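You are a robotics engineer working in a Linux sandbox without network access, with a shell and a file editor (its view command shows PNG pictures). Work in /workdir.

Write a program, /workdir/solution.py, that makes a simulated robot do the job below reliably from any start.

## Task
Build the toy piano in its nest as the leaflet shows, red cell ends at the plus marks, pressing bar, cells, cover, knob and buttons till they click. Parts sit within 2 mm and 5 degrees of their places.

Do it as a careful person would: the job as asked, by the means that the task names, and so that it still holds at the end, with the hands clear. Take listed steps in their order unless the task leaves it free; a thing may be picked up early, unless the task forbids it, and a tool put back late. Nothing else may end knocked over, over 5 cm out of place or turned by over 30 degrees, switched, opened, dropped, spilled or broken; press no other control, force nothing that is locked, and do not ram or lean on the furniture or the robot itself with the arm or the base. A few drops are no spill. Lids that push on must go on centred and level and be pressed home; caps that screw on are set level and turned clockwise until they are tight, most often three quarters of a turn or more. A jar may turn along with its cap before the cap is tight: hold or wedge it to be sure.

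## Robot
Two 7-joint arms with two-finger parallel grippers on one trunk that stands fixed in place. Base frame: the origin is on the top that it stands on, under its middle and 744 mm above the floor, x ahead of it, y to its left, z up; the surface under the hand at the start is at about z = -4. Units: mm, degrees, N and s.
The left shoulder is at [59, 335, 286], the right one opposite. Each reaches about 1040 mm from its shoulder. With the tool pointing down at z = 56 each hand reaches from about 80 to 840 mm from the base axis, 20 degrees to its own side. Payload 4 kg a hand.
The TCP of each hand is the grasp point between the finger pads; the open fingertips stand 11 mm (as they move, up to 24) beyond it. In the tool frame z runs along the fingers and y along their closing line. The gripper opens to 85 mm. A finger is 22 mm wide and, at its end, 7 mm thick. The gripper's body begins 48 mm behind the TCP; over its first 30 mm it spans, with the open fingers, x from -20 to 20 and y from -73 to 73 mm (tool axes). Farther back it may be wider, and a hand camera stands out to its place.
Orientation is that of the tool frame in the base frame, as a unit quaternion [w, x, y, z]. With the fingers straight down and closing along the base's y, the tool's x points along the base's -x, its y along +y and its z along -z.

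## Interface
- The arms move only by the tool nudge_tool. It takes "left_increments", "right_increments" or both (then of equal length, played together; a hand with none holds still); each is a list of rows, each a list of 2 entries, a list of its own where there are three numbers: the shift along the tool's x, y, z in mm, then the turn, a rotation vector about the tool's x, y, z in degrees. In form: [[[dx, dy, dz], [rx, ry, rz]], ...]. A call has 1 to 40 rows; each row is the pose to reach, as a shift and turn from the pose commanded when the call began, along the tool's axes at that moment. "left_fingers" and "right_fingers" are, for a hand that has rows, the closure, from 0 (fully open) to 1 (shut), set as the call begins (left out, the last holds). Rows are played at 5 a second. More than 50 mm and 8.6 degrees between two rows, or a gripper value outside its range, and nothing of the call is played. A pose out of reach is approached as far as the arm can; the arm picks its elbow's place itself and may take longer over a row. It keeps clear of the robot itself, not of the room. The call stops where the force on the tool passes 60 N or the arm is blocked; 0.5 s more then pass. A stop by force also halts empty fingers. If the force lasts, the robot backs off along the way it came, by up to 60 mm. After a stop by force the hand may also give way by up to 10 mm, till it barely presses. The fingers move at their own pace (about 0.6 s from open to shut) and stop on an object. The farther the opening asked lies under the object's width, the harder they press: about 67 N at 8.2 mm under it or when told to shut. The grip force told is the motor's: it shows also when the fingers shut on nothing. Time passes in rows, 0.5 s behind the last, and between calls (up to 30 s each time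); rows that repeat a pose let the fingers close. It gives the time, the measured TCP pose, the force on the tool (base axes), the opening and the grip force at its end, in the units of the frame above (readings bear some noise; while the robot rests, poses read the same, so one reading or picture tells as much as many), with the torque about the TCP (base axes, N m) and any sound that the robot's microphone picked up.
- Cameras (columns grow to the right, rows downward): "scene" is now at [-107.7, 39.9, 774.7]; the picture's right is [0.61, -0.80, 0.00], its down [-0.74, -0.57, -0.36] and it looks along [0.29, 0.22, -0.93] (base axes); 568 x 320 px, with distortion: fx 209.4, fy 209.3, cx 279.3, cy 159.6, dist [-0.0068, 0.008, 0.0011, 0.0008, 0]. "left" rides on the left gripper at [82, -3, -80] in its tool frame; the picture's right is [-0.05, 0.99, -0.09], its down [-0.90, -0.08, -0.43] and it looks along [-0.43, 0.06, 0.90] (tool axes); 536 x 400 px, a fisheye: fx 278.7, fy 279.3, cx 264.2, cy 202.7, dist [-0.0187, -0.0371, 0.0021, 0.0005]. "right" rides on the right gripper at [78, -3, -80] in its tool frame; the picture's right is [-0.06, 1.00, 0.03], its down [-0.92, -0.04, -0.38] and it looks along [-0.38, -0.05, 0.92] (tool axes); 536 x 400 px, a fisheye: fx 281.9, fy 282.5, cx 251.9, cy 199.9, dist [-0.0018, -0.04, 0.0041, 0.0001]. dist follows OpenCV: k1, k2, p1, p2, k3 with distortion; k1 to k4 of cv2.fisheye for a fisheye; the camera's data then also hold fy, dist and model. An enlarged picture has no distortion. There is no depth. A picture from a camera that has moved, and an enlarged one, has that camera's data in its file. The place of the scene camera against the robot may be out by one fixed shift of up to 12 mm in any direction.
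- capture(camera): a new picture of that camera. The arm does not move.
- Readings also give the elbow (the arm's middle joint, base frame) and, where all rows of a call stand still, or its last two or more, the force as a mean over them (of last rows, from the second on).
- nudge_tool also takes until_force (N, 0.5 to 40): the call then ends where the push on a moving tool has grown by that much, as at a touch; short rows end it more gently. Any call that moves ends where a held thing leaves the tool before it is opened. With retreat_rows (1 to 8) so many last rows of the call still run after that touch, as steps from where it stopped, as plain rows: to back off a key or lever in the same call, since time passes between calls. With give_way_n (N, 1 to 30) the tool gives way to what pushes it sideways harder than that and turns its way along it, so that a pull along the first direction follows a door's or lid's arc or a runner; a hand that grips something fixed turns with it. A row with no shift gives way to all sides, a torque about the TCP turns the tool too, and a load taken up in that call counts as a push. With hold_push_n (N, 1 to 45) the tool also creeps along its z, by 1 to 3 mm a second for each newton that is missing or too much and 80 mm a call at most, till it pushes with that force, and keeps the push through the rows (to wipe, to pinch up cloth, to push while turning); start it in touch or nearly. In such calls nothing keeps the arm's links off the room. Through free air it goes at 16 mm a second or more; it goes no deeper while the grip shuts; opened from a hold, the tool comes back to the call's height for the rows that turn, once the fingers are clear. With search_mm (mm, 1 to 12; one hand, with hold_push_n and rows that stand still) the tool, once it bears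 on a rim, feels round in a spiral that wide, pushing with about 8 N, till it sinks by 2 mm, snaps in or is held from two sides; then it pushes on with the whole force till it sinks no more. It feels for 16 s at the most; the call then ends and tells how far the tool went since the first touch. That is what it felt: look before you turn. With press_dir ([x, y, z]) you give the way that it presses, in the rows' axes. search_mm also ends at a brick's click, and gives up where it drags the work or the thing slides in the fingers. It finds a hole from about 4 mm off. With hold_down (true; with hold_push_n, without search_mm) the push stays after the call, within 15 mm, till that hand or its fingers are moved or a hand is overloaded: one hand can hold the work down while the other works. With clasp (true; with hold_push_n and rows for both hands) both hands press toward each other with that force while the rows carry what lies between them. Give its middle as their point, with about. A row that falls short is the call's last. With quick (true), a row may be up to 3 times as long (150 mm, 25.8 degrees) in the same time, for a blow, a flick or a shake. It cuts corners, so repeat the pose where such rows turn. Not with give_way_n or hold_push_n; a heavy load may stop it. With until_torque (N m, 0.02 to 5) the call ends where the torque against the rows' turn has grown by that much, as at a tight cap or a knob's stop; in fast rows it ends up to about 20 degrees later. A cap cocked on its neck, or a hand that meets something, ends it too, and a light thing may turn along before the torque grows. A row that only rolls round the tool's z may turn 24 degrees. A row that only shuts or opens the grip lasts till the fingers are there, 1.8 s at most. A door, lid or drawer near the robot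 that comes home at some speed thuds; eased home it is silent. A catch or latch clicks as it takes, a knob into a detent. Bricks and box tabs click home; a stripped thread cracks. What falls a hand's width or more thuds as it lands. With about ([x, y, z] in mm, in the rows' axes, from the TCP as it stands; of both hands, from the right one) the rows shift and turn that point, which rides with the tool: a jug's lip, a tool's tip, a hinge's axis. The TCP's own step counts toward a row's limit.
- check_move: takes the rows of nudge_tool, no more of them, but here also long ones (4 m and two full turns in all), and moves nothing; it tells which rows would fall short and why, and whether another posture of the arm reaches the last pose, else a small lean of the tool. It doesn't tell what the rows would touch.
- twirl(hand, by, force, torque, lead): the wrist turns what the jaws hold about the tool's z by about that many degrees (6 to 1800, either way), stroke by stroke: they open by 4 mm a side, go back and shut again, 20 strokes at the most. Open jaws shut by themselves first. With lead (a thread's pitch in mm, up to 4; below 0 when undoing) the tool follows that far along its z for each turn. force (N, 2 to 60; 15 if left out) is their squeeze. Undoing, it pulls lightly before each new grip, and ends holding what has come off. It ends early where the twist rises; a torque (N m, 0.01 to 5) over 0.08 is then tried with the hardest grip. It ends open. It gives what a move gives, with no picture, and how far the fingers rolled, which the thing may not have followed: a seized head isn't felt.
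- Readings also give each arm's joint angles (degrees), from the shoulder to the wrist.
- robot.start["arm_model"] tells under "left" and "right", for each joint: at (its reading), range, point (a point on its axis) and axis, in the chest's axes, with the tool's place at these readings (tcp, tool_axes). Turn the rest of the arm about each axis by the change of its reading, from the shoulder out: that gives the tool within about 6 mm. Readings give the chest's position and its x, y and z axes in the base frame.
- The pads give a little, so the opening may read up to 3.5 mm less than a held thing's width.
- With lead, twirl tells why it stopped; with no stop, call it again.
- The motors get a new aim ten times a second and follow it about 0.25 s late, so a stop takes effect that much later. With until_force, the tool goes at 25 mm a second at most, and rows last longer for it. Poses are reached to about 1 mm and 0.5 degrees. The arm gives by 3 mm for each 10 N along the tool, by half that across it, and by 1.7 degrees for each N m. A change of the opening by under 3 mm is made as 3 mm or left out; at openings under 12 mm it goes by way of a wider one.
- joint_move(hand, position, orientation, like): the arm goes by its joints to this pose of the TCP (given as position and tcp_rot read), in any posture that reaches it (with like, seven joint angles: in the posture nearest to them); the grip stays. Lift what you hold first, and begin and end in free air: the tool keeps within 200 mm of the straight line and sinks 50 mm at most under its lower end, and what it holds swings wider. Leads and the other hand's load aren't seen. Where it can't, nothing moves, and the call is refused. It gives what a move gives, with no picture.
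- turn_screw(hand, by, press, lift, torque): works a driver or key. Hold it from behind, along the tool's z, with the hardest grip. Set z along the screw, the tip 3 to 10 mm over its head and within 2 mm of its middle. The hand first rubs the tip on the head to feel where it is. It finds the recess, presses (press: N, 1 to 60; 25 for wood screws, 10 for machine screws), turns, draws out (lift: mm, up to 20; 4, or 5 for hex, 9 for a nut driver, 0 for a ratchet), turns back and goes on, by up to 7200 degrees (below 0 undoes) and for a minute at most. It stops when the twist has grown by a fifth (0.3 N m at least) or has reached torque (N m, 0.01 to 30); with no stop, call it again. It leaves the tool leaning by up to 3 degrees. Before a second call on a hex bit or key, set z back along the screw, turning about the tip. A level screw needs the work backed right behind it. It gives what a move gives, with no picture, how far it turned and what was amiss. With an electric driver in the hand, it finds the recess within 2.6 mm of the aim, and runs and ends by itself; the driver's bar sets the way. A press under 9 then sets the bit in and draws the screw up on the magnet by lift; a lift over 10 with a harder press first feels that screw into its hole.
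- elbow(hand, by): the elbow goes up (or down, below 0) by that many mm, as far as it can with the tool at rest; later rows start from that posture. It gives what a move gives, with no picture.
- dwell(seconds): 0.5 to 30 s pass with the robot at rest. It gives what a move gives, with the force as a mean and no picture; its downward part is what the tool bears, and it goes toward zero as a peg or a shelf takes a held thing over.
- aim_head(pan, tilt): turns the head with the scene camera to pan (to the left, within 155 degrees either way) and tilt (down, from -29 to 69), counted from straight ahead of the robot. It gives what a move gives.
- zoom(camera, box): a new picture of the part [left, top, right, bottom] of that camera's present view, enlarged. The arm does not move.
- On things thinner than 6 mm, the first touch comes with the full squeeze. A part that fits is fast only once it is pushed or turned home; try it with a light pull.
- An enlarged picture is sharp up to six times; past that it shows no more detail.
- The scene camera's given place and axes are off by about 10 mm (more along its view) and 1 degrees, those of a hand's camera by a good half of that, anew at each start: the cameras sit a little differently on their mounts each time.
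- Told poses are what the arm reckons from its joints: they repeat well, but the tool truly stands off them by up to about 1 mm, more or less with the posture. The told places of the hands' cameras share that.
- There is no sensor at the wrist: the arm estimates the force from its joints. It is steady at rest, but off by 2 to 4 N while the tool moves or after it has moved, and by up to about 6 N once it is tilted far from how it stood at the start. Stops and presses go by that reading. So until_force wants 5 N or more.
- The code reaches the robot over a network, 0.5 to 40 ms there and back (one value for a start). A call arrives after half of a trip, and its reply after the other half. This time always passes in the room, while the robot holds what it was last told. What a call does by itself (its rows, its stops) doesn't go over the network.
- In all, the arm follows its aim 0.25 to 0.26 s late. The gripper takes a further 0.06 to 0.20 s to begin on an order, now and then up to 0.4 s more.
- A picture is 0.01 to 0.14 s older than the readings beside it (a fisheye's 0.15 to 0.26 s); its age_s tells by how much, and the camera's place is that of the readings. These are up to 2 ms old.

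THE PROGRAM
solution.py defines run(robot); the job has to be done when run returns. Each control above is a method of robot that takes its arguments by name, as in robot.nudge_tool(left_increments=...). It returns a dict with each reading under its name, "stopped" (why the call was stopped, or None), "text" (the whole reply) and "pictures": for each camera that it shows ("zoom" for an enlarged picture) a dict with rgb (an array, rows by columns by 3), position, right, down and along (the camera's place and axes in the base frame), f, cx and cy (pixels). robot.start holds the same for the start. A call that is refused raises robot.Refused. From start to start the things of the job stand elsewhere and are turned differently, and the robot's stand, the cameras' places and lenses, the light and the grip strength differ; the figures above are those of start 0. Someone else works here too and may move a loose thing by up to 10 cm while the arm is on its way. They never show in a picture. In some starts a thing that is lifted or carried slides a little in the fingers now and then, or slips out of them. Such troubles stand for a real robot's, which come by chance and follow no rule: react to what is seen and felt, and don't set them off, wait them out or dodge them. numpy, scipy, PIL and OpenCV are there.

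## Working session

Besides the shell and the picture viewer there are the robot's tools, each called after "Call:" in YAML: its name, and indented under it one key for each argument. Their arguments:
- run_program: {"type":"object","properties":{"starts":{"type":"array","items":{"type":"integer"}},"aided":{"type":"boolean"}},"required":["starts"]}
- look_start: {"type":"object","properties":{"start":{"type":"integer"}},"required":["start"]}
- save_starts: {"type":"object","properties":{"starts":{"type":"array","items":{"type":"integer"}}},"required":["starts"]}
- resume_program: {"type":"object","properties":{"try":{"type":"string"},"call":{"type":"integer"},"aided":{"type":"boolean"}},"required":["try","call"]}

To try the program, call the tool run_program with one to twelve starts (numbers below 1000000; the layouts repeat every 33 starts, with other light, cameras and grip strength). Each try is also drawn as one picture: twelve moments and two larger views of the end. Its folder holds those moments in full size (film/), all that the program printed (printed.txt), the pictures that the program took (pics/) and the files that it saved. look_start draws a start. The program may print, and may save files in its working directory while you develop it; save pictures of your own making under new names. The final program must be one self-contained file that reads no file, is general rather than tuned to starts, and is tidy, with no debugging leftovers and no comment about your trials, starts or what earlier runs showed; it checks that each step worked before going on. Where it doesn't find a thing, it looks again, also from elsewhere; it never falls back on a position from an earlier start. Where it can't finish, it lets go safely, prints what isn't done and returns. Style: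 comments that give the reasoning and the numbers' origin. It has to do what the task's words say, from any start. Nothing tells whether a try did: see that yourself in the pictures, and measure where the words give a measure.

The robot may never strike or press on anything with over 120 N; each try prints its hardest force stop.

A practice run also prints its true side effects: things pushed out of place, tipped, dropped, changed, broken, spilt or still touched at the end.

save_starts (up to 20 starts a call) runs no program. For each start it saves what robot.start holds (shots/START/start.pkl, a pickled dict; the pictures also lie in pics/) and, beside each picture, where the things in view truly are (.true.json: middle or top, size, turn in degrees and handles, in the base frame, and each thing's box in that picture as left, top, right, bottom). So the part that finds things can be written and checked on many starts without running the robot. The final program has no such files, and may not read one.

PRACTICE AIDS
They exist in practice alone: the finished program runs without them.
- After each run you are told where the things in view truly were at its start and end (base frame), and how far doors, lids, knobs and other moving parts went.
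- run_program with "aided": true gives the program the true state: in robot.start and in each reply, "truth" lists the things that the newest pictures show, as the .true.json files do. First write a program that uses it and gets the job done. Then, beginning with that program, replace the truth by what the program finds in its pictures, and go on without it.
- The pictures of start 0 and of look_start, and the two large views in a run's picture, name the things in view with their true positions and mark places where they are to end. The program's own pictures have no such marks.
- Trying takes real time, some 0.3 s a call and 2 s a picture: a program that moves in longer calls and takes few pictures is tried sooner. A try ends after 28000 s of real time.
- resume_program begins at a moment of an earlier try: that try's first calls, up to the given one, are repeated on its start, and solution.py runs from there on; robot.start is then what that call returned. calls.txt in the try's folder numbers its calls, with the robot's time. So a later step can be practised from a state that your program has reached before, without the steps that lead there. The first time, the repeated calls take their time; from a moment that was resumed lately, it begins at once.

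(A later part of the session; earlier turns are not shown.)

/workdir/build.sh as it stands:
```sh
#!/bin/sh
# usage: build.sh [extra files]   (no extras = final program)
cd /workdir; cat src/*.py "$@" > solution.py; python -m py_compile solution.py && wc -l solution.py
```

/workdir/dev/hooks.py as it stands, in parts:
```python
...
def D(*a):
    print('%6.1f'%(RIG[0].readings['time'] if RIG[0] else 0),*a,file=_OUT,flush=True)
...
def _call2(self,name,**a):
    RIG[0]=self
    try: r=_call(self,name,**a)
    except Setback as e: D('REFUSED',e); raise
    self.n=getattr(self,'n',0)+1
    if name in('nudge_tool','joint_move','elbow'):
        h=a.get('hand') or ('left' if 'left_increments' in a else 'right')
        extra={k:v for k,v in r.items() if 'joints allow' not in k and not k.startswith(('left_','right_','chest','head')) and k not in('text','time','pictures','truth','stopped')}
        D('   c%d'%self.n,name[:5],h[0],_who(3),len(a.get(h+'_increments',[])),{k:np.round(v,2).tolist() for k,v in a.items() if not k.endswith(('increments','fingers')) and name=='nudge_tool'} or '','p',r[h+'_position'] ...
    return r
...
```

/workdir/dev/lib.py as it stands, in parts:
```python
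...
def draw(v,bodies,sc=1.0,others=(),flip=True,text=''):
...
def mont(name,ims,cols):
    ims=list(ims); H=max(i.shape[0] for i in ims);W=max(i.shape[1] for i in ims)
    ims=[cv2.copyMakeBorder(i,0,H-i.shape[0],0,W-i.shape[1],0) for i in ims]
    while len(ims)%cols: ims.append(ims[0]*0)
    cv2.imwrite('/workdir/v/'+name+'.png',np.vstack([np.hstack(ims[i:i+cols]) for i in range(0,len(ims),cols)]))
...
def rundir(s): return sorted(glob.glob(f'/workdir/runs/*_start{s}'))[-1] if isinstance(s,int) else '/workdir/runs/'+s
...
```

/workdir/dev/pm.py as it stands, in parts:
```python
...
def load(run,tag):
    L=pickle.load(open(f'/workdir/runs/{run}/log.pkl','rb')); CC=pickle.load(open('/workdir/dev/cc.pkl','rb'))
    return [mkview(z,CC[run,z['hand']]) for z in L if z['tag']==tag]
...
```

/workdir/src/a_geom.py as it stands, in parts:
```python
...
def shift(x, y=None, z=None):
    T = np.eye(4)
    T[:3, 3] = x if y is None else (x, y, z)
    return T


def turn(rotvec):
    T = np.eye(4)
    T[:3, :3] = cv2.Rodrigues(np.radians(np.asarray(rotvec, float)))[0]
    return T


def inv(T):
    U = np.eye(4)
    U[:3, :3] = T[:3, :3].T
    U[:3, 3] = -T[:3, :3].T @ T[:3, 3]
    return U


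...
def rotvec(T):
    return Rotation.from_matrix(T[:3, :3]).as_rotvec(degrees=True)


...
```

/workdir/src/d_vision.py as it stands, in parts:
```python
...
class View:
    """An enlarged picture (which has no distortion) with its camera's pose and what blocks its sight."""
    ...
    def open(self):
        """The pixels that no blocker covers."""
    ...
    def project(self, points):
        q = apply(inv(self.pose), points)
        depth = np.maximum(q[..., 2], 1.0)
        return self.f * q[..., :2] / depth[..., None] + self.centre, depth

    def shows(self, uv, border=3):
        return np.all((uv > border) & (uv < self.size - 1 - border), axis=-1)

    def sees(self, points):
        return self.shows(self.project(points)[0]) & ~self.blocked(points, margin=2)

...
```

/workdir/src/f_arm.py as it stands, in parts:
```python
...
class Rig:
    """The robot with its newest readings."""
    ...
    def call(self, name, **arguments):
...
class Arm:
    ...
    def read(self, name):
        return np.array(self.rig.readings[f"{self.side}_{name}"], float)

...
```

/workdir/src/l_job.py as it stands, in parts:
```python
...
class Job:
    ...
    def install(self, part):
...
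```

```bash
cd /workdir && cat > dev/lg.sh <<'E'
#!/bin/sh
# lg.sh start t0 t1 [grep pattern]
f=$(ls -d /workdir/runs/*_start$1 | tail -1)/dev.txt
awk -v a=$2 -v b=$3 '$1>=a && $1<=b' $f | grep -E "${4:-.}" | sed -E 's/ q \[[^]]*\]//; s/nudge //; s/<install[<a-z_]*//; s/play<//; s/ +/ /g; s/\[ /[/g; s/, /,/g' | cut -c1-${W:-190} | head -${N:-50}
E
chmod +x dev/lg.sh; dev/lg.sh 4 121 215 | grep -v spot; dev/lg.sh 4 2080 2260 "press|until"
```

```text
 121.2 c46 l fly<travel<survey 22 p [251.3,-259.1,269.2] F [-1.4,-2.3,1.6] o 85.3 0.0 
 121.2 view 17 left survey<run<run
 121.2 PLAN contact board [484.42 157.73 14.13] 0.57 right (0,0) 0.0 None
 130.4 c48 l fly<park<travel 19 p [524.0,325.2,291.1] F [1.3,-0.6,0.3] o 85.3 0.0 
 135.2 c49 l fly<park<travel 18 p [168.1,628.6,311.9] F [-0.1,-1.1,1.2] o 85.3 0.1 
 139.0 c50 r fly<travel<inspect 16 p [508.1,-405.8,254.5] F [-2.2,-0.6,1.4] o 85.3 0.1 
 142.5 c51 r fly<travel<inspect 15 p [462.1,85.7,203.0] F [-0.4,1.0,1.8] o 85.3 0.0 
 142.5 view 18 right inspect
 142.5 fit#34 best_fit<best_fit<inspect [18] sc 0.95 n 388 d [-0.01 -0. -1.4 ] [0.18 -0.01 0. ] s 1.023
 145.3 c53 r fly<travel<take 8 p [488.8,170.0,75.2] F [-0.6,-2.5,1.9] o 30.9 0.0 
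 146.2 c54 r move<take 2 p [490.4,169.4,53.5] F [-1.1,-0.7,1.5] o 30.9 0.1 
 146.2 view 19 right take
 146.2 fit#36 take [18,19] sc 0.97 n 828 d [0. 0.09 -0.3 ] [-0. 0. 0.] s 1.023
 146.2 fit#37 best_fit<best_fit<take [18,19] sc 0.97 n 828 d [0. 0.01 -0.09] [0.27 0.11 0.03] s 1.023
 146.2 fit#38 take [19] sc 0.98 n 440 d [-0.02 0.06 -0.06] [-0.01 0.02 -0. ] s 1.023
 147.5 c56 r move<settle<take 3 p [489.0,170.3,41.8] F [-0.9,-0.9,1.2] o 30.9 0.1 
 148.4 c57 r move<settle<take 2 p [490.0,170.1,42.9] F [-2.3,-0.5,1.6] o 30.9 0.0 
 149.3 c58 r move<settle<take 2 p [489.6,170.6,42.3] F [-2.5,-1.4,1.3] o 30.9 0.1 
 150.6 c59 r move<take 4 {'until_force': 10} p [489.3,170.1,33.8] F [-2.7,-1.6,3.0] o 30.9 0.1 
 151.9 c60 r grip<take 3 p [489.3,170.0,33.5] F [-2.7,-1.2,2.8] o 22.4 26.4 
 154.7 c61 r fly<travel<insert 11 p [295.0,204.6,88.3] F [-2.3,-0.1,0.8] o 22.4 26.0 
 155.6 c62 r move<insert 2 p [294.5,203.2,64.8] F [-2.6,-1.5,1.6] o 22.4 25.8 
 155.6 view 20 right look_over<measure<insert
 155.6 view 21 right look_over<measure<insert
 155.6 view 22 right measure<insert
 155.6 fit#42 best_fit<best_fit<measure [20,21,22] sc 1.00 n 610 d [-0.33 -0.19 0.16] [0.07 -0.04 -0.17] s 1.023
 155.6 fit#43 measure<insert [20,21,22] sc 0.90 n 524 d [0.47 -0.45 -0.37] [0.02 -0.03 0. ] s 1.023
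 156.7 c66 r move<insert 2 p [295.0,202.5,47.5] F [-1.3,-0.9,1.3] o 22.4 25.8 
 156.7 view 23 right look_over<measure<insert
 156.7 view 24 right look_over<measure<insert
 156.7 view 25 right measure<insert
 156.7 fit#47 best_fit<best_fit<measure [23,24,25] sc 1.00 n 655 d [-0.33 -0.15 -0.05] [0.05 0.05 -0.05] s 1.023
 156.7 fit#48 measure<insert [23,24,25] sc 0.83 n 396 d [0.43 -0.14 -0.4 ] [0.01 -0.03 0.02] s 1.023
 157.9 c70 r move<settle<insert 2 p [294.4,203.4,46.2] F [-1.0,-1.1,1.9] o 22.4 26.2 
 158.8 c71 r move<settle<insert 2 p [294.6,202.6,45.7] F [-1.6,-0.7,1.6] o 22.4 25.9 
 159.7 c72 r move<settle<insert 2 p [295.0,201.5,45.9] F [-1.6,0.2,1.4] o 22.4 26.4 
 160.6 c73 r move<settle<insert 2 p [294.1,202.4,45.7] F [-2.5,-0.1,1.4] o 22.4 25.6 
 162.0 c74 r move<insert 4 {'until_force': 8} p [295.5,202.8,40.4] F [-0.6,-0.4,1.5] o 22.4 25.7 
 162.0 DEPTH contact board [0.54 0.68 -7.06] 7.058644425172986
 162.7 c75 r release<insert 1 p [295.4,202.9,40.6] F [-0.5,-0.4,1.5] o 22.4 26.0 
 164.2 c76 r grip<release<insert 3 p [295.4,202.9,40.6] F [-0.5,-0.4,1.7] o 26.5 0.0 
 165.7 c77 r move<release<insert 5 p [294.9,202.6,65.8] F [-0.9,0.7,2.1] o 26.5 0.1 
 166.7 c78 r move<insert 2 p [295.9,202.0,87.5] F [-2.4,0.1,1.3] o 26.5 0.1 
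2090.1 c1030 l move<insert 8 {'until_force': 8} p [394.1,170.6,83.4] F [-1.8,0.7,-1.5] o 9.9 73.1 STOP stopped in row 8 (left hand): the force on the tool changed by as much as was asked; th
2091.8 c1031 l press<insert 6 {'hold_push_n': 45,'press_dir': [-0.01,-0.0,1.0]} p [394.4,170.6,81.6] F [-10.0,4.4,41.6] o 9.9 72.9 {'heard': 'snap','stops so far': '1,the hardest at 68 N'}
2117.4 c1048 l move<take 5 {'until_force': 10} p [441.5,-205.1,34.8] F [-0.3,1.0,2.8] o 34.0 0.1 {'stops so far': '1,the hardest at 68 N'}
2129.1 c1058 l move<insert 8 {'until_force': 8} p [376.4,75.9,80.9] F [-1.0,1.0,3.2] o 27.5 72.7 STOP stopped in row 8 (left hand): the force on the tool changed by as much as was asked; the
2130.8 c1059 l press<insert 6 {'hold_push_n': 45,'press_dir': [0.0,-0.01,1.0]} p [376.2,76.1,79.3] F [-10.1,8.6,45.7] o 27.5 72.6 {'heard': 'snap','stops so far': '1,the hardest at 68 N'}
2152.5 c1073 l move<take 4 {'until_force': 10} p [486.1,-162.1,37.0] F [-0.4,1.4,2.2] o 26.5 0.0 {'stops so far': '1,the hardest at 68 N'}
2166.5 c1086 l move<insert 6 {'until_force': 8} p [358.9,219.2,82.5] F [-0.3,-0.5,2.1] o 18.4 53.9 STOP stopped in row 6 (left hand): the force on the tool changed by as much as was asked; t
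2168.2 c1087 l press<insert 6 {'hold_push_n': 45,'press_dir': [-0.01,-0.01,1.0]} p [359.6,219.1,80.9] F [-7.4,4.7,44.1] o 18.4 54.2 {'heard': 'snap','stops so far': '1,the hardest at 68 N'}
2193.9 c1104 l move<take 4 {'until_force': 10} p [524.5,-124.8,36.8] F [-0.3,0.8,2.0] o 26.9 0.0 {'stops so far': '1,the hardest at 68 N'}
2211.0 c1118 l move<insert 7 {'until_force': 8} p [351.7,177.7,82.5] F [-0.5,1.9,6.9] o 18.0 53.1 {'stops so far': '1,the hardest at 68 N'}
2212.8 c1119 l press<insert 6 {'hold_push_n': 45,'press_dir': [0.01,0.0,1.0]} p [351.8,178.0,81.2] F [-8.1,8.2,46.7] o 18.0 53.0 {'heard': 'snap','stops so far': '1,the hardest at 68 N'}
2234.3 c1135 l move<take 4 {'until_force': 10} p [508.1,-99.7,37.0] F [-1.0,-0.9,3.2] o 26.9 0.1 {'stops so far': '1,the hardest at 68 N'}
2249.7 c1149 l move<insert 7 {'until_force': 8} p [344.8,137.9,82.7] F [-0.7,0.3,3.1] o 18.0 51.2 STOP stopped in row 6 (left hand): the force on the tool changed by as much as was asked; th
2251.5 c1150 l press<insert 6 {'hold_push_n': 45,'press_dir': [-0.0,0.0,1.0]} p [344.7,138.2,81.1] F [-9.2,4.5,43.2] o 18.0 51.2 {'heard': 'snap','stops so far': '1,the hardest at 68 N'}
```

```bash
cd /workdir && sed -i "s/'joints allow' not in k/'joints allow' not in k and 'stops so far' not in k/" dev/hooks.py; dev/lg.sh 4 168 200 | grep -v -E "spot|settle" | head -14; echo; dev/lg.sh 4 1078 1094 | grep -v settle | tail -13; echo;  dev/lg.sh 4 1166 1211 | grep -v -E "settle|fly"; grep -E "heard|STOP" runs/010_start4/dev.txt | grep -v "changed by" | sed -E 's/ q \[[^]]*\]//' | cut -c1-220 | head -8
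cat > dev/x2.py <<'E'
def run(robot):
    rig=Rig(robot); a=Arm(rig,'left')
    def go(rows,**k):
        r=rig.call('nudge_tool',left_increments=[[list(map(float,x[:3])),list(map(float,x[3:])) or [0,0,0]] for x in rows],**k)
        C[0]=C[0]@shift(rows[-1][:3])@turn(rows[-1][3:] or (0,0,0)); E=inv(C[0])@a.pose
        return '%s%s'%(E[:3,3].round(1),rotvec(E).round(1))
    C=[a.pose]
    D('X big',go([(10*i,-10*i,10*i) for i in range(1,11)]))
    D('X zero',*[go([(0,0,0)]*2) for i in range(5)])
    D('X +x.2',*[go([(.2,0,0)]*2) for i in range(8)])
    D('X -x.2',*[go([(-.2,0,0)]*2) for i in range(8)])
    D('X +y.5',*[go([(0,.5,0)]*2) for i in range(6)])
    D('X -y.5',*[go([(0,-.5,0)]*2) for i in range(6)])
    D('X +z3',*[go([(0,0,3)]*2) for i in range(6)])
    D('X -z3',*[go([(0,0,-3)]*2) for i in range(6)])
    D('X +z3 long',*[go([(0,0,3)]*8) for i in range(4)])
    D('X +z3 uf',*[go([(0,0,1.5),(0,0,3),(0,0,3)],until_force=8) for i in range(4)])
    D('X dwell',*[(rig.call('dwell',seconds=1) and (inv(C[0])@a.pose)[:3,3].round(1)) for i in range(3)])
E
./build.sh dev/x2.py dev/hooks.py
```

```text
 168.2 c79 r grip<insert 3 p [295.9,202.0,87.4] F [-2.4,0.2,1.3] o 60.5 0.0 
 168.2 view 26 right look_over<insert
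 168.2 view 27 right look_over<insert
 168.2 fit#51 insert [26,27] sc 0.97 n 493 d [0.26 0.03 0.01] [-0. -0.04 0. ] s 1.023
 168.2 fit#52 insert [26,27] sc 1.00 n 420 d [-0.34 0.36 0.27] [-0.25 0.02 0.15] s 1.023
 168.2 PLAN dome strip [529.61 147.18 15.65] 0.47 right (0,0) 0.0 None
 171.5 c82 r fly<travel<inspect 11 p [509.7,73.8,196.1] F [-1.8,0.9,1.1] o 85.3 0.1 
 171.5 view 28 right inspect
 171.5 fit#54 inspect [28] sc 0.89 n 655 d [-0.05 -0.02 -2.14] [0.09 0.44 -0.01] curl [7]
 175.1 c84 r fly<travel<take 8 p [532.2,145.9,74.8] F [-2.4,-0.4,0.9] o 24.1 0.1 
 176.2 c85 r move<take 3 p [532.2,145.9,47.8] F [-1.5,-0.7,2.6] o 24.1 0.0 
 176.2 view 29 right take
 176.2 fit#56 take [28,29] sc 0.66 n 1302 d [0.87 -1.24 1.17] [-0. 0. 0.] s 1.023
 176.2 fit#57 take [28,29] sc 0.68 n 1300 d [0.25 -0.04 -0.47] [-0.28 -0.45 -0.03] curl [9]

1085.4 c538 l fly<travel<take 8 p [587.2,142.0,75.2] F [-0.2,-0.4,2.5] o 22.4 0.1 
1086.4 c539 l move<take 2 p [587.1,141.7,62.8] F [0.0,0.1,1.4] o 22.4 0.0 
1086.4 view 176 left take
1086.4 fit#287 take [175,176] sc 0.76 n 599 d [-0.93 0.12 2.3 ] [-0. 0. 0.] s 1.023
1086.4 fit#288 best_fit<best_fit<take [175,176] sc 0.78 n 600 d [-0.46 0.19 0.2 ] [1.25 -0.22 0.17] s 1.023
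1086.4 fit#289 take [176] sc 0.75 n 335 d [-0.04 0.06 -0.04] [0. 0.03 0.04] s 1.023
1088.7 c542 l move<take 4 {'until_force': 10} p [587.1,140.5,42.6] F [0.8,-0.8,2.6] o 22.4 0.1 
1090.2 c543 l grip<take 3 p [588.1,140.5,44.7] F [-0.9,-0.9,5.4] o 0.3 0.0 
1090.2 SETBACK key bar the fingers closed to 0.3 mm on a part 14.3 mm wide
1090.9 c544 l release 1 p [588.2,140.4,44.7] F [-0.5,-0.4,5.0] o 0.0 1.5 
1092.2 c545 l grip<release 3 p [588.3,140.2,44.7] F [0.6,0.2,6.2] o 12.9 0.0 
1093.8 c546 l move<release 5 p [586.7,141.2,67.7] F [0.3,0.4,2.1] o 12.9 0.1 
1093.8 PLAN key bar [83.3 -121.2 17.4] 0.53 right (0,30) 615.2147062457534 None

1166.9 view 186 left survey<next_sighting
1166.9 spot 186 dome strip None 0.33[574 102] 0.30[564 75] 0.29[580 125]
1166.9 spot 186 key bar None 0.26[221 -110] 0.47[574 116]
1166.9 spot 186 cell None 0.41[337 -272] 0.97[450 -138] 0.89[347 -137] 0.97[450 -138]
1166.9 spot 186 cover None 0.21[422 -170] 0.20[422 -173] 0.32[156 -119]
1166.9 spot 186 knob 268 0.80[442 -206]
1166.9 spot 186 button 3 0.32[349 -285] 0.93[487 -163] 0.56[363 -134] 0.63[463 -126] 0.35[608 71]
1166.9 spot 186 button 129 0.79[507 -99]
1166.9 PLAN key bar [573.54 116.19 17.4 ] 0.47 right (0,0) 6.655806501452272 None
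1187.5 view 187 right inspect
1187.5 spot 187 key bar None 0.45[576 118] 0.42[570 100] 0.35[562 75] 0.31[557 59] 0.39[584 143] 0.29[549 36] 0.33[590 160]
1187.5 fit#305 best_fit<best_fit<inspect [187] sc 0.84 n 301 d [0.92 0.01 -0.85] [0.03 1.42 -0. ] s 1.023
1191.3 c593 r move<take 2 p [577.0,119.7,60.1] F [-1.2,-0.6,2.3] o 22.4 0.1 {'stops so far': '1,the hardest at 68 N'}
1191.3 view 188 right take
1191.3 fit#307 take [187,188] sc 0.58 n 639 d [-0.01 0.99 -1.18] [0. -0. -0.] s 1.023
1191.3 fit#308 best_fit<best_fit<take [187,188] sc 0.67 n 650 d [-0.44 -0.54 0.73] [-2.89 -0.78 0.22] s 1.023
1191.3 fit#309 take [188] sc 0.83 n 342 d [0.03 0.2 0.01] [-0.03 0.02 -0.14] s 1.023
1195.7 c598 r move<take 4 {'until_force': 10} p [575.2,120.1,38.1] F [-3.0,0.0,2.1] o 22.4 0.1 {'stops so far': '1,the hardest at 68 N'}
1197.2 c599 r grip<take 3 p [575.2,120.1,38.1] F [-3.0,-0.1,2.4] o 14.3 61.4 {'stops so far': '1,the hardest at 68 N'}
1201.1 c601 r move<insert 2 p [364.8,176.8,90.0] F [-2.1,0.1,-0.3] o 14.3 61.6 {'stops so far': '1,the hardest at 68 N'}
1201.1 view 189 right look_over<measure<insert
1201.1 view 190 right look_over<measure<insert
1201.1 view 191 right measure<insert
1201.1 fit#313 best_fit<best_fit<measure [189,190,191] sc 0.90 n 403 d [-1.95 -0.14 -1.34] [-0. 1.94 0.04] s 1.023
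1201.1 fit#314 measure<insert [189,190,191] sc 0.50 n 3090 d [0.12 -0.01 -0.34] [-0.04 0.07 0.04] s 1.023
1202.5 c605 r move<insert 2 p [365.0,174.8,73.8] F [-1.5,-0.7,-0.1] o 14.3 61.1 {'stops so far': '1,the hardest at 68 N'}
1202.5 view 192 right look_over<measure<insert
1202.5 view 193 right look_over<measure<insert
1202.5 view 194 right measure<insert
1202.5 fit#318 best_fit<best_fit<measure [192,193,194] sc 0.85 n 427 d [-0.8 0.45 -0.23] [0.03 -0.24 0.02] s 1.023
1202.5 fit#319 measure<insert [192,193,194] sc 0.47 n 3041 d [0.27 0.52 -0.28] [0.01 0.08 0.04] s 1.023
1208.1 c613 r move<insert 7 {'until_force': 8} p [364.2,174.0,71.7] F [-1.6,-0.2,1.6] o 14.3 60.8 STOP stopped in row 5 (right hand): the force on the tool changed by as much as was asked; t
1208.1 DEPTH key bar [-0.46 -0.21 -8.31] 8.321336882297302
1209.8 c614 r press<insert 6 {'hold_push_n': 45,'press_dir': [0.03,-0.0,1.0]} p [366.6,178.6,71.3] F [-7.4,-10.8,44.0] o 14.3 61.3 {'stops so far': '1,the hardest at 68 N'}
1209.8 DEPTH key bar 7.921336882297297 0
1210.5 c615 r release<insert 1 p [366.6,178.6,71.3] F [-3.2,-3.2,24.6] o 14.3 60.6 {'stops so far': '1,the hardest at 68 N'}
 184.1    c91 nudge r fly<travel<insert 12  p [361.3, 187.1, 89.9] F [-0.5, -0.5, 0.7] o 11.6 0.0 STOP stopped in row 9 (right hand): the held thing left the tool; the commanded pose is now the measured one {'stopped in 
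1115.1    c559 nudge r move<take<install 5 {'until_force': 10} p [84.0, -108.6, 48.5] F [-3.0, 0.7, 4.5] o 22.4 0.1 STOP stopped in row 2 (right hand): the force on the tool passed its limit at 68 N (the readings are fro
2091.8    c1031 nudge l press<insert<install 6 {'hold_push_n': 45, 'press_dir': [-0.01, -0.0, 1.0]} p [394.4, 170.6, 81.6] F [-10.0, 4.4, 41.6] o 9.9 72.9  {'heard': 'snap', 'stops so far': '1, the hardest at 68 N'}
2130.8    c1059 nudge l press<insert<install 6 {'hold_push_n': 45, 'press_dir': [0.0, -0.01, 1.0]} p [376.2, 76.1, 79.3] F [-10.1, 8.6, 45.7] o 27.5 72.6  {'heard': 'snap', 'stops so far': '1, the hardest at 68 N'}
2168.2    c1087 nudge l press<insert<install 6 {'hold_push_n': 45, 'press_dir': [-0.01, -0.01, 1.0]} p [359.6, 219.1, 80.9] F [-7.4, 4.7, 44.1] o 18.4 54.2  {'heard': 'snap', 'stops so far': '1, the hardest at 68 N'}
2212.8    c1119 nudge l press<insert<install 6 {'hold_push_n': 45, 'press_dir': [0.01, 0.0, 1.0]} p [351.8, 178.0, 81.2] F [-8.1, 8.2, 46.7] o 18.0 53.0  {'heard': 'snap', 'stops so far': '1, the hardest at 68 N'}
2251.5    c1150 nudge l press<insert<install 6 {'hold_push_n': 45, 'press_dir': [-0.0, 0.0, 1.0]} p [344.7, 138.2, 81.1] F [-9.2, 4.5, 43.2] o 18.0 51.2  {'heard': 'snap', 'stops so far': '1, the hardest at 68 N'}
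1873 solution.py
```

Call:
run_program:
  starts: [4]
  aided: true

```text
start 4: the program ran to its end; ended at 62 s after 57 calls; force stops 0; side effects: none; picture: runs/011_start4/film.png
truly, at the start (base frame, mm): contact board middle [486.0, 157.0, 13.0], turned 76.0 degrees; dome strip middle [533.0, 146.0, 14.0], turned -100.0 degrees; red piano key middle [662.0, 421.0, 6.0], turned -80.0 degrees; orange piano key middle [529.0, 673.0, 6.0], turned 103.0 degrees; yellow piano key middle [475.0, 387.0, 10.0], turned 67.0 degrees; green piano key middle [493.0, 430.0, 10.0], turned -123.0 degrees; teal piano key middle [224.0, 319.0, 6.0], turned -23.0 degrees; blue piano key middle [429.0, 578.0, 10.0], turned 56.0 degrees; purple piano key middle [375.0, 385.0, 10.0], turned -120.0 degrees; pink piano key middle [434.0, 508.0, 10.0], turned -105.0 degrees; large speaker middle [290.0, -22.0, 5.0], turned 96.0 degrees; key bar middle [578.0, 114.0, 16.0], turned 72.0 degrees; dry cell middle [451.0, -138.0, 12.0], turned 40.0 degrees; dry cell middle [347.0, -140.0, 6.0], turned 7.0 degrees; dry cell middle [338.0, -273.0, 12.0], turned -51.0 degrees; piano cover middle [148.0, -119.0, 23.0], turned -90.0 degrees
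truly, at the end (base frame, mm): contact board middle [486.0, 157.0, 13.0], turned 76.0 degrees; dome strip middle [533.0, 146.0, 14.0], turned -100.0 degrees; red piano key middle [662.0, 421.0, 6.0], turned -80.0 degrees; orange piano key middle [529.0, 673.0, 6.0], turned 103.0 degrees; yellow piano key middle [475.0, 387.0, 10.0], turned 67.0 degrees; green piano key middle [493.0, 430.0, 10.0], turned -123.0 degrees; teal piano key middle [224.0, 319.0, 6.0], turned -23.0 degrees; blue piano key middle [429.0, 578.0, 10.0], turned 56.0 degrees; purple piano key middle [375.0, 385.0, 10.0], turned -120.0 degrees; pink piano key middle [434.0, 508.0, 10.0], turned -105.0 degrees; large speaker middle [290.0, -22.0, 5.0], turned 96.0 degrees; key bar middle [578.0, 114.0, 16.0], turned 72.0 degrees; dry cell middle [451.0, -138.0, 12.0], turned 40.0 degrees; dry cell middle [347.0, -140.0, 6.0], turned 7.0 degrees; dry cell middle [338.0, -273.0, 12.0], turned -51.0 degrees; piano cover middle [148.0, -119.0, 23.0], turned -90.0 degrees
```

```bash
cd /workdir && W=400 dev/lg.sh 4 0 999 " X "
```

```text
 2.5 X big [0.2 0.5 0. ][-0.2 0. -0. ]
 7.2 X zero [-0.3 0.7 -0.2][0. 0. 0.] [-0.3 0.7 -0.2][0. 0. 0.] [-0.3 0.7 -0.2][0. 0. 0.] [-0.3 0.7 -0.2][0. 0. 0.] [-0.3 0.7 -0.2][0. 0. 0.]
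 14.5 X +x.2 [-0.4 0.7 -0.2][0. 0. 0.] [-0.7 0.7 -0.2][0. 0. 0.] [0.1 0.4 -0.2][0. 0. 0.] [-0.1 0.4 -0.2][0. 0. 0.] [-0.3 0.4 -0.2][0. 0. 0.] [-0.5 0.4 -0.2][0. 0. 0.] [-0.7 0.4 -0.2][0. 0. 0.] [-0.9 0.4 -0.2][0. 0. 0.]
 21.9 X -x.2 [-0.7 0.4 -0.2][0. 0. 0.] [-0.5 0.4 -0.2][0. 0. 0.] [-0.3 0.4 -0.2][0. 0. 0.] [-0.1 0.4 -0.2][0. 0. 0.] [0.1 0.4 -0.2][0. 0. 0.] [0.3 0.4 -0.2][0. 0. 0.] [-0.5 0.6 -0.2][0. 0. 0.] [-0.2 0.7 -0.2][0. 0. 0.]
 27.4 X +y.5 [-0.2 0.2 -0.2][0. 0. 0.] [-0.2 -0.3 -0.2][0. 0. 0.] [0.4 0.2 -0.2][0. 0. 0.] [0.4 -0.4 -0.2][0. 0. 0.] [-0.5 0.4 -0.1][0. 0. 0.] [-0.5 -0.1 -0.1][0. 0. 0.]
 33.0 X -y.5 [-0.4 0.4 -0.1][0. 0. 0.] [-0.5 0.9 -0.1][0. 0. 0.] [-0.8 0.5 -0.1][0. 0. 0.] [0.1 0.5 -0.1][0. 0. 0.] [-0.2 0.1 -0.2][0. 0. 0.] [-0.1 0.7 -0.2][0. 0. 0.]
 38.5 X +z3 [-0.1 0.7 0. ][0. 0. 0.] [-0.2 0.7 -0.3][0. 0. 0.] [-0.3 0.8 0.2][0. 0. 0.] [-0.6 0.6 0.3][0. 0. 0.] [0.5 0.4 0.1][0. 0. 0.] [0.4 0.3 0.2][0. 0. 0.]
 44.0 X -z3 [0.3 0.3 0.1][0. 0. 0.] [0.4 0.4 0. ][0. 0. 0.] [0.3 0.3 -0.1][0. 0. 0.] [-0.5 0.7 0.4][0. 0. 0.] [-0.4 0.4 0.1][0. 0. 0.] [-0.4 0.4 0.2][0. 0. 0.]
 52.5 X +z3 long [-0.6 0.3 0. ][0. 0. 0.] [-0.5 0.4 -0.3][0. 0. 0.] [-0.5 0.4 -0.4][0. 0. 0.] [-0.5 0.3 0.2][0. 0. 0.]
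 57.0 X +z3 uf [-0.3 0.3 -0.3][0. 0. 0.] [-0.2 0.5 0.2][0. 0. 0.] [-0.1 0.4 0.3][0. 0. 0.] [-0.2 0.2 -0.1][0. 0. 0.]
 61.6 X dwell [-0.2 0.3 -0.2] [-0.2 0.3 -0.1] [-0.2 0.3 -0.1]
```

```bash
cd /workdir && dev/lg.sh 010_start4 176 185 2>/dev/null; sed -i 's#^f=.*#case $1 in *_*) f=/workdir/runs/$1/dev.txt;; *) f=$(ls -d /workdir/runs/*_start$1 | tail -1)/dev.txt;; esac#' dev/lg.sh;  dev/lg.sh 010_start4 176 185 | tail -6
cat > dev/f.py <<'E'
# f.py run cols scale item... ; item = fN (fit, all views) | fN.k (k-th view) | vN (view)
exec(open('/workdir/dev/lib.py').read())
s=sys.argv[1]; L=LazyLog(int(s) if s.isdigit() else s); ims=[]; sc=float(sys.argv[3])
for it in sys.argv[4:]:
    if it[0]=='v': ims.append(draw(L.view(int(it[1:])),[],sc,text=it))
    else:
        n,*k=map(int,it[1:].split('.')); _,a,r,who=L[n]
        for i,v in enumerate(a['views']):
            if not k or i in k: ims.append(draw(v,[r],sc,a['others'],text=f'{it} v{v.n} {r.score:.2f}'))
mont('a',ims,int(sys.argv[2]))
E
cat >> dev/lib.py <<'E'
class LazyLog:
    def __init__(s,r): s.raw=pickle.load(open(rundir(r)+'/log.pkl','rb')); s.memo={}
    def un(s,o):
        if isinstance(o,dict):
            if '__c' not in o: return {k:s.un(v) for k,v in o.items()}
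            if id(o) not in s.memo:
                d={k:s.un(v) for k,v in o.items() if k!='__c'}
                if o['__c']=='View': x=View(dict(rgb=cv2.imdecode(np.frombuffer(d.pop('rgb'),np.uint8),1),f=d['f'],cx=d['centre'][0],cy=d['centre'][1]),d['pose'],d['blockers'])
                else: x=object.__new__(globals()[o['__c']])
                x.__dict__.update(d); s.memo[id(o)]=x
            return s.memo[id(o)]
        if isinstance(o,(list,tuple)): return [s.un(v) for v in o]
        return o
    def __getitem__(s,i): return s.un(s.raw[i])
    def ev(s,n): return [e for e in s.raw if e[0]=='view' and e[1]['n']==n][0]
    def view(s,n): return s.un(s.ev(n)[1])
    def truth(s,n,name=''): return [t for t in s.ev(n)[2] or [] if name in t['name']]
    def ns(s,who): return [e[1]['n'] for e in s.raw if e[0]=='view' and who in e[1]['who']]
    @property
    def base(s): return s.un([e for e in s.raw if e[0]=='base'][0][1])
E
grep -E "view [0-9]+ \w+ (inspect|take)" runs/010_start4/dev.txt | awk '$1>1200 && $1<1900 {printf "%s:%s:%s ",$1,$3,substr($5,1,4)}'; python dev/f.py 010_start4 3 0.85 f57 f288 f318.0.1
```

```text
 178.9 c88 r move<settle<take 2 p [533.4,146.7,38.0] F [-1.1,0.3,1.9] o 24.1 0.0 
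 180.2 c89 r move<take 4 {'until_force': 10} p [533.5,147.2,29.2] F [-1.6,0.5,0.9] o 24.1 0.2 
 181.9 c90 r grip<take 3 p [533.5,147.2,29.2] F [-1.7,0.4,0.8] o 16.3 27.7 
 184.1 c91 r fly<travel<insert 12 p [361.3,187.1,89.9] F [-0.5,-0.5,0.7] o 11.6 0.0 STOP stopped in row 9 (right hand): the held thing left the tool; the commanded pose is now the measured o
 184.1 SETBACK dome strip it slipped out of the fingers
 184.8 c92 r release 1 p [361.2,187.1,90.0] F [-0.2,-1.3,0.4] o 11.6 0.0 
1236.2:197:insp 1277.5:202:insp 1458.9:224:insp 1610.7:244:insp 1641.1:246:insp 1660.4:247:insp 1664.4:248:take 1685.9:249:insp 1701.6:250:take 1717.5:251:insp 1722.0:252:take 1760.8:259:insp 1785.4:264:insp 1789.4:265:take 1837.7:274:insp 1841.6:275:take 1859.4:277:insp 1863.1:278:take 1886.0:280:insp 1889.9:281:take 
```

View /workdir/v/a.png

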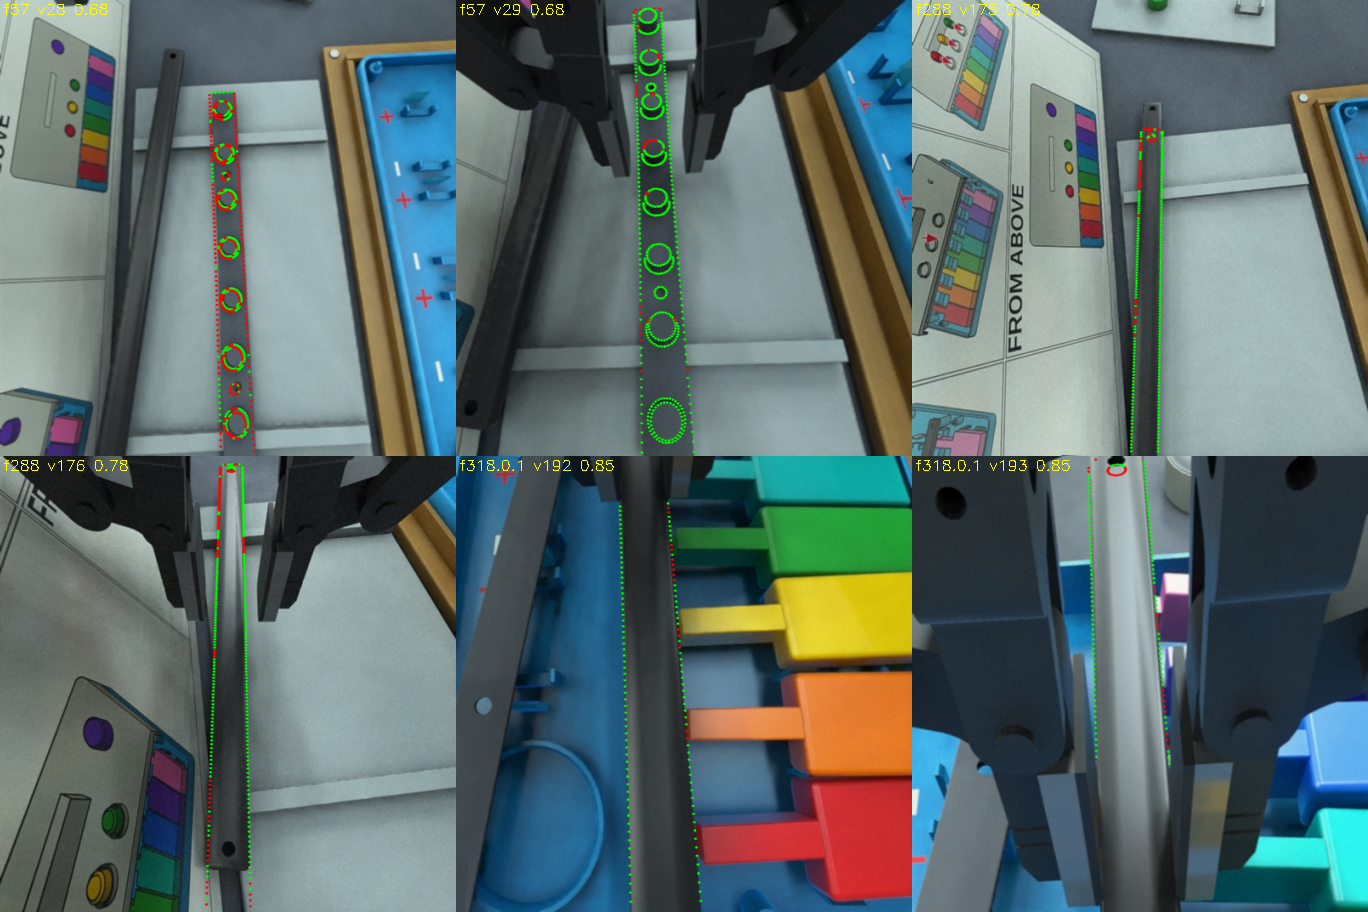

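```bash
cd /workdir && python dev/f.py 010_start4 4 0.65 v197 v202 v247 v248 v249 v250 v277 v278; dev/lg.sh 010_start4 1660 1712 "fit|spot 24[79] cell|grip<take|until"; python - <<'E'
exec(open('/workdir/dev/lib.py').read())
for n in ('speaker','cell','piano key','bar','board','cover'):
    print(n,sorted([(t['tilt'],s) for s in range(33) for t in truth(s) if t['name'].endswith(n) and t['tilt']>2])[::-1][:24])
L=LazyLog('010_start4'); print(L.truth(197,'speaker'),L.truth(249,'cell'))
E
```

```text
1660.4 spot 247 cell None 1.00[450 -138]
1660.4 fit#375 best_fit<best_fit<inspect [247] sc 1.00 n 193 d [0. 0. -0.45] [0. 0.01 -0. ] s 1.023
1664.4 fit#377 take [247,248] sc 0.68 n 425 d [-0.01 -0. 0.12] [0. -0. 0.] s 1.023
1664.4 fit#378 best_fit<best_fit<take [247,248] sc 0.68 n 425 d [-0.02 0. -0.01] [-0. 0.37 -0.01] s 1.023
1664.4 fit#379 take [248] sc 0.42 n 232 d [0.28 0.08 -0.01] [-0. 0.04 0.01] s 1.023
1685.9 spot 249 cell None 0.94[337 -273]
1685.9 fit#381 best_fit<best_fit<inspect [249] sc 1.00 n 194 d [0.01 -0. -0.73] [-0. 0.01 0. ] s 1.023
1701.6 fit#383 take [249,250] sc 0.79 n 426 d [-0.07 1.18 1.27] [0. -0. -0.] s 1.023
1701.6 fit#384 best_fit<best_fit<take [249,250] sc 0.81 n 426 d [0.06 -0. 0.19] [-0. -0.73 0.09] s 1.023
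1701.6 fit#385 take [250] sc 0.98 n 232 d [-0.2 -0.02 -0.16] [-0. -0.04 -0.06] s 1.023
1706.7 c801 l move<take 4 {'until_force': 10} p [337.4,-271.3,38.9] F [-2.3,1.9,9.8] o 22.8 0.6 {'stops so far': '1,the hardest at 68 N'}
1708.4 c802 l grip<take 3 p [338.7,-273.6,44.2] F [-0.2,2.0,14.7] o 0.0 13.1 {'stops so far': '1,the hardest at 68 N'}
speaker [(14, 16), (14, 12), (14, 8)]
cell [(154, 21), (150, 9), (146, 10), (118, 26), (114, 20), (90, 1), (68, 11), (59, 19), (41, 21), (29, 17), (25, 5), (20, 15), (15, 14), (15, 11), (14, 14), (13, 32), (13, 32), (13, 31), (13, 27), (13, 23), (13, 22), (13, 22), (13, 17), (13, 17)]
piano key []
bar [(5, 31), (5, 14), (4, 3)]
board []
cover []
[{'name': 'large speaker', 'centre': [290.0, -22.0, 5.0], 'size': [41.0, 40.0, 13.0], 'yaw': 96.0, 'tilt': 0, 'foot_top_z': [-1.0, 12.0]}] [{'name': 'dry cell', 'centre': [477.0, -92.0, 12.0], 'size': [52.0, 14.0, 15.0], 'yaw': 80.0, 'tilt': 139, 'foot_top_z': [2.0, 23.0]}, {'name': 'dry cell', 'centre': [347.0, -140.0, 6.0], 'size': [52.0, 14.0, 15.0], 'yaw': 7.0, 'tilt': 0, 'foot_top_z': [-1.0, 14.0]}, {'name': 'dry cell', 'centre': [338.0, -273.0, 12.0], 'size': [52.0, 14.0, 15.0], 'yaw': -51.0, 'tilt': 13, 'foot_top_z': [3.0, 21.0]}]
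```

View /workdir/v/a.png

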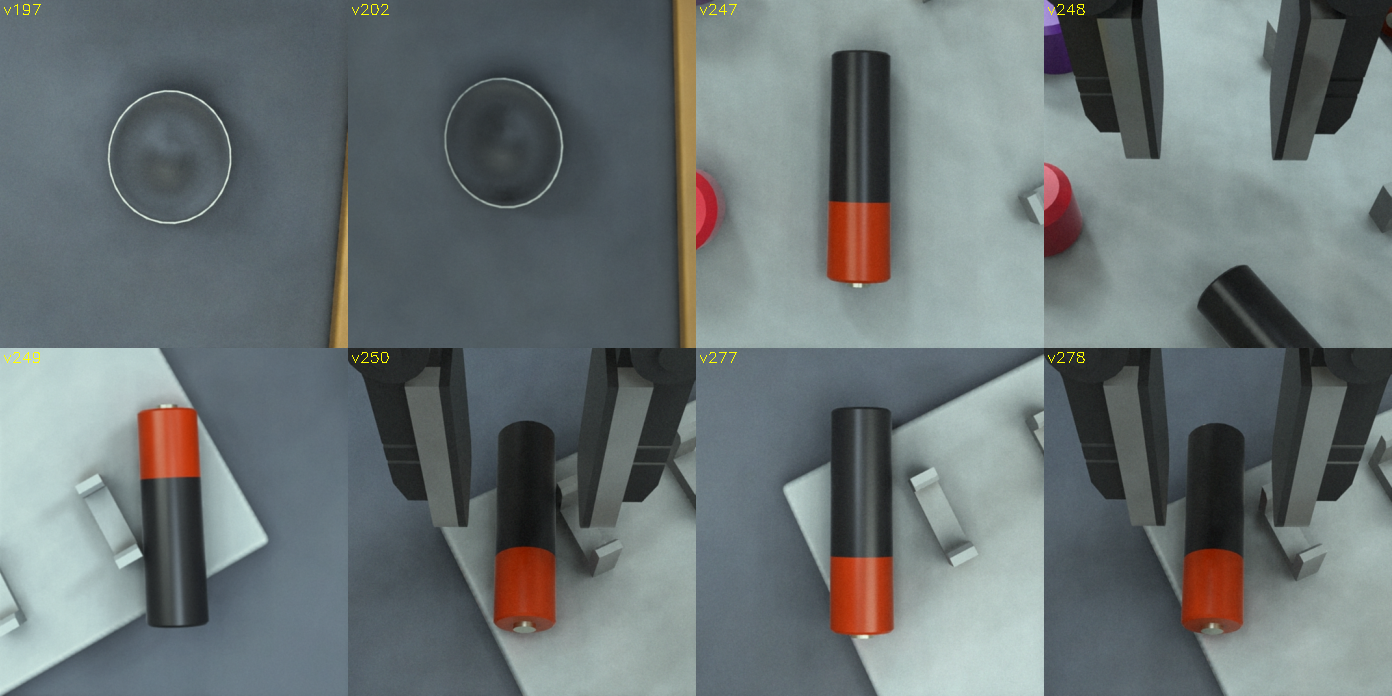

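```bash
cd /workdir && cat > /tmp/a.py <<'E'
exec(open('/workdir/dev/lib.py').read())
for r,ns in (('010_start4',(248,247,29,12,175,197)),('009_start1',(0,3,6,8)),('009_start16',(0,3,6,8)),('009_start24',(0,3,6,8))):
    L=LazyLog(r)
    for n in ns:
        v=L.view(n); s=cv2.blur(v.smooth,(1,3)); g=np.linalg.norm(s[:,2:]-s[:,:-2],axis=2)/2; b=s[:,1:-1].mean(2)
        print(r,n,v.who[0],int(v.f),['%.2f'%np.median(g[(b>a)&(b<c)]) if ((b>a)&(b<c)).sum()>8000 else '-' for a,c in ((0,40),(40,80),(80,130),(130,255))],'all %.2f q30 %.2f'%(np.median(g),np.percentile(g,30)))
E
python /tmp/a.py; python - <<'E'
exec(open('/workdir/dev/lib.py').read())
ims=[]
for r in ('010_start4',):
    L=LazyLog(r); p=np.array(L.truth(197,'speaker')[0]['centre'])
    for n in L.ns('survey'):
        v=L.view(n); uv,d=v.project(p[None])
        if v.shows(uv,32)[0] and v.sees(p[None])[0]:
            x,y=uv[0].astype(int); ims.append(cv2.resize(v.rgb[y-32:y+32,x-32:x+32,::-1],None,fx=2.5,fy=2.5,interpolation=cv2.INTER_CUBIC))
mont('a',ims[:16],8)
E
```

```text
010_start4 248 l 887 ['1.03', '1.43', '1.41', '0.97'] all 1.05 q30 0.71
010_start4 247 l 1335 ['1.18', '4.92', '3.00', '0.99'] all 1.14 q30 0.75
010_start4 29 r 334 ['0.99', '2.37', '1.33', '0.72'] all 1.14 q30 0.64
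010_start4 12 r 344 ['0.78', '1.29', '0.83', '1.33'] all 0.96 q30 0.57
010_start4 175 l 469 ['-', '4.42', '1.99', '1.18'] all 1.48 q30 0.88
010_start4 197 l 945 ['-', '2.07', '0.95', '-'] all 0.98 q30 0.68
009_start1 0 r 376 ['-', '3.97', '2.13', '1.51'] all 1.70 q30 0.89
009_start1 3 r 395 ['0.73', '0.85', '1.37', '1.00'] all 1.02 q30 0.60
009_start1 6 l 396 ['-', '2.67', '2.05', '1.00'] all 1.29 q30 0.64
009_start1 8 l 488 ['-', '1.07', '0.90', '0.63'] all 0.70 q30 0.42
009_start16 0 l 376 ['-', '3.11', '1.27', '1.29'] all 1.33 q30 0.79
009_start16 3 l 550 ['-', '1.26', '1.00', '0.98'] all 1.02 q30 0.64
009_start16 6 r 562 ['-', '2.15', '2.94', '1.82'] all 2.08 q30 1.15
009_start16 8 r 566 ['0.98', '2.43', '1.54', '1.60'] all 1.54 q30 0.90
009_start24 0 l 305 ['-', '2.59', '1.03', '0.98'] all 1.06 q30 0.62
009_start24 3 l 338 ['-', '0.76', '1.11', '1.23'] all 1.05 q30 0.61
009_start24 6 r 570 ['-', '2.95', '2.06', '0.91'] all 1.32 q30 0.75
009_start24 8 r 593 ['0.58', '2.07', '1.39', '0.98'] all 1.10 q30 0.61
```

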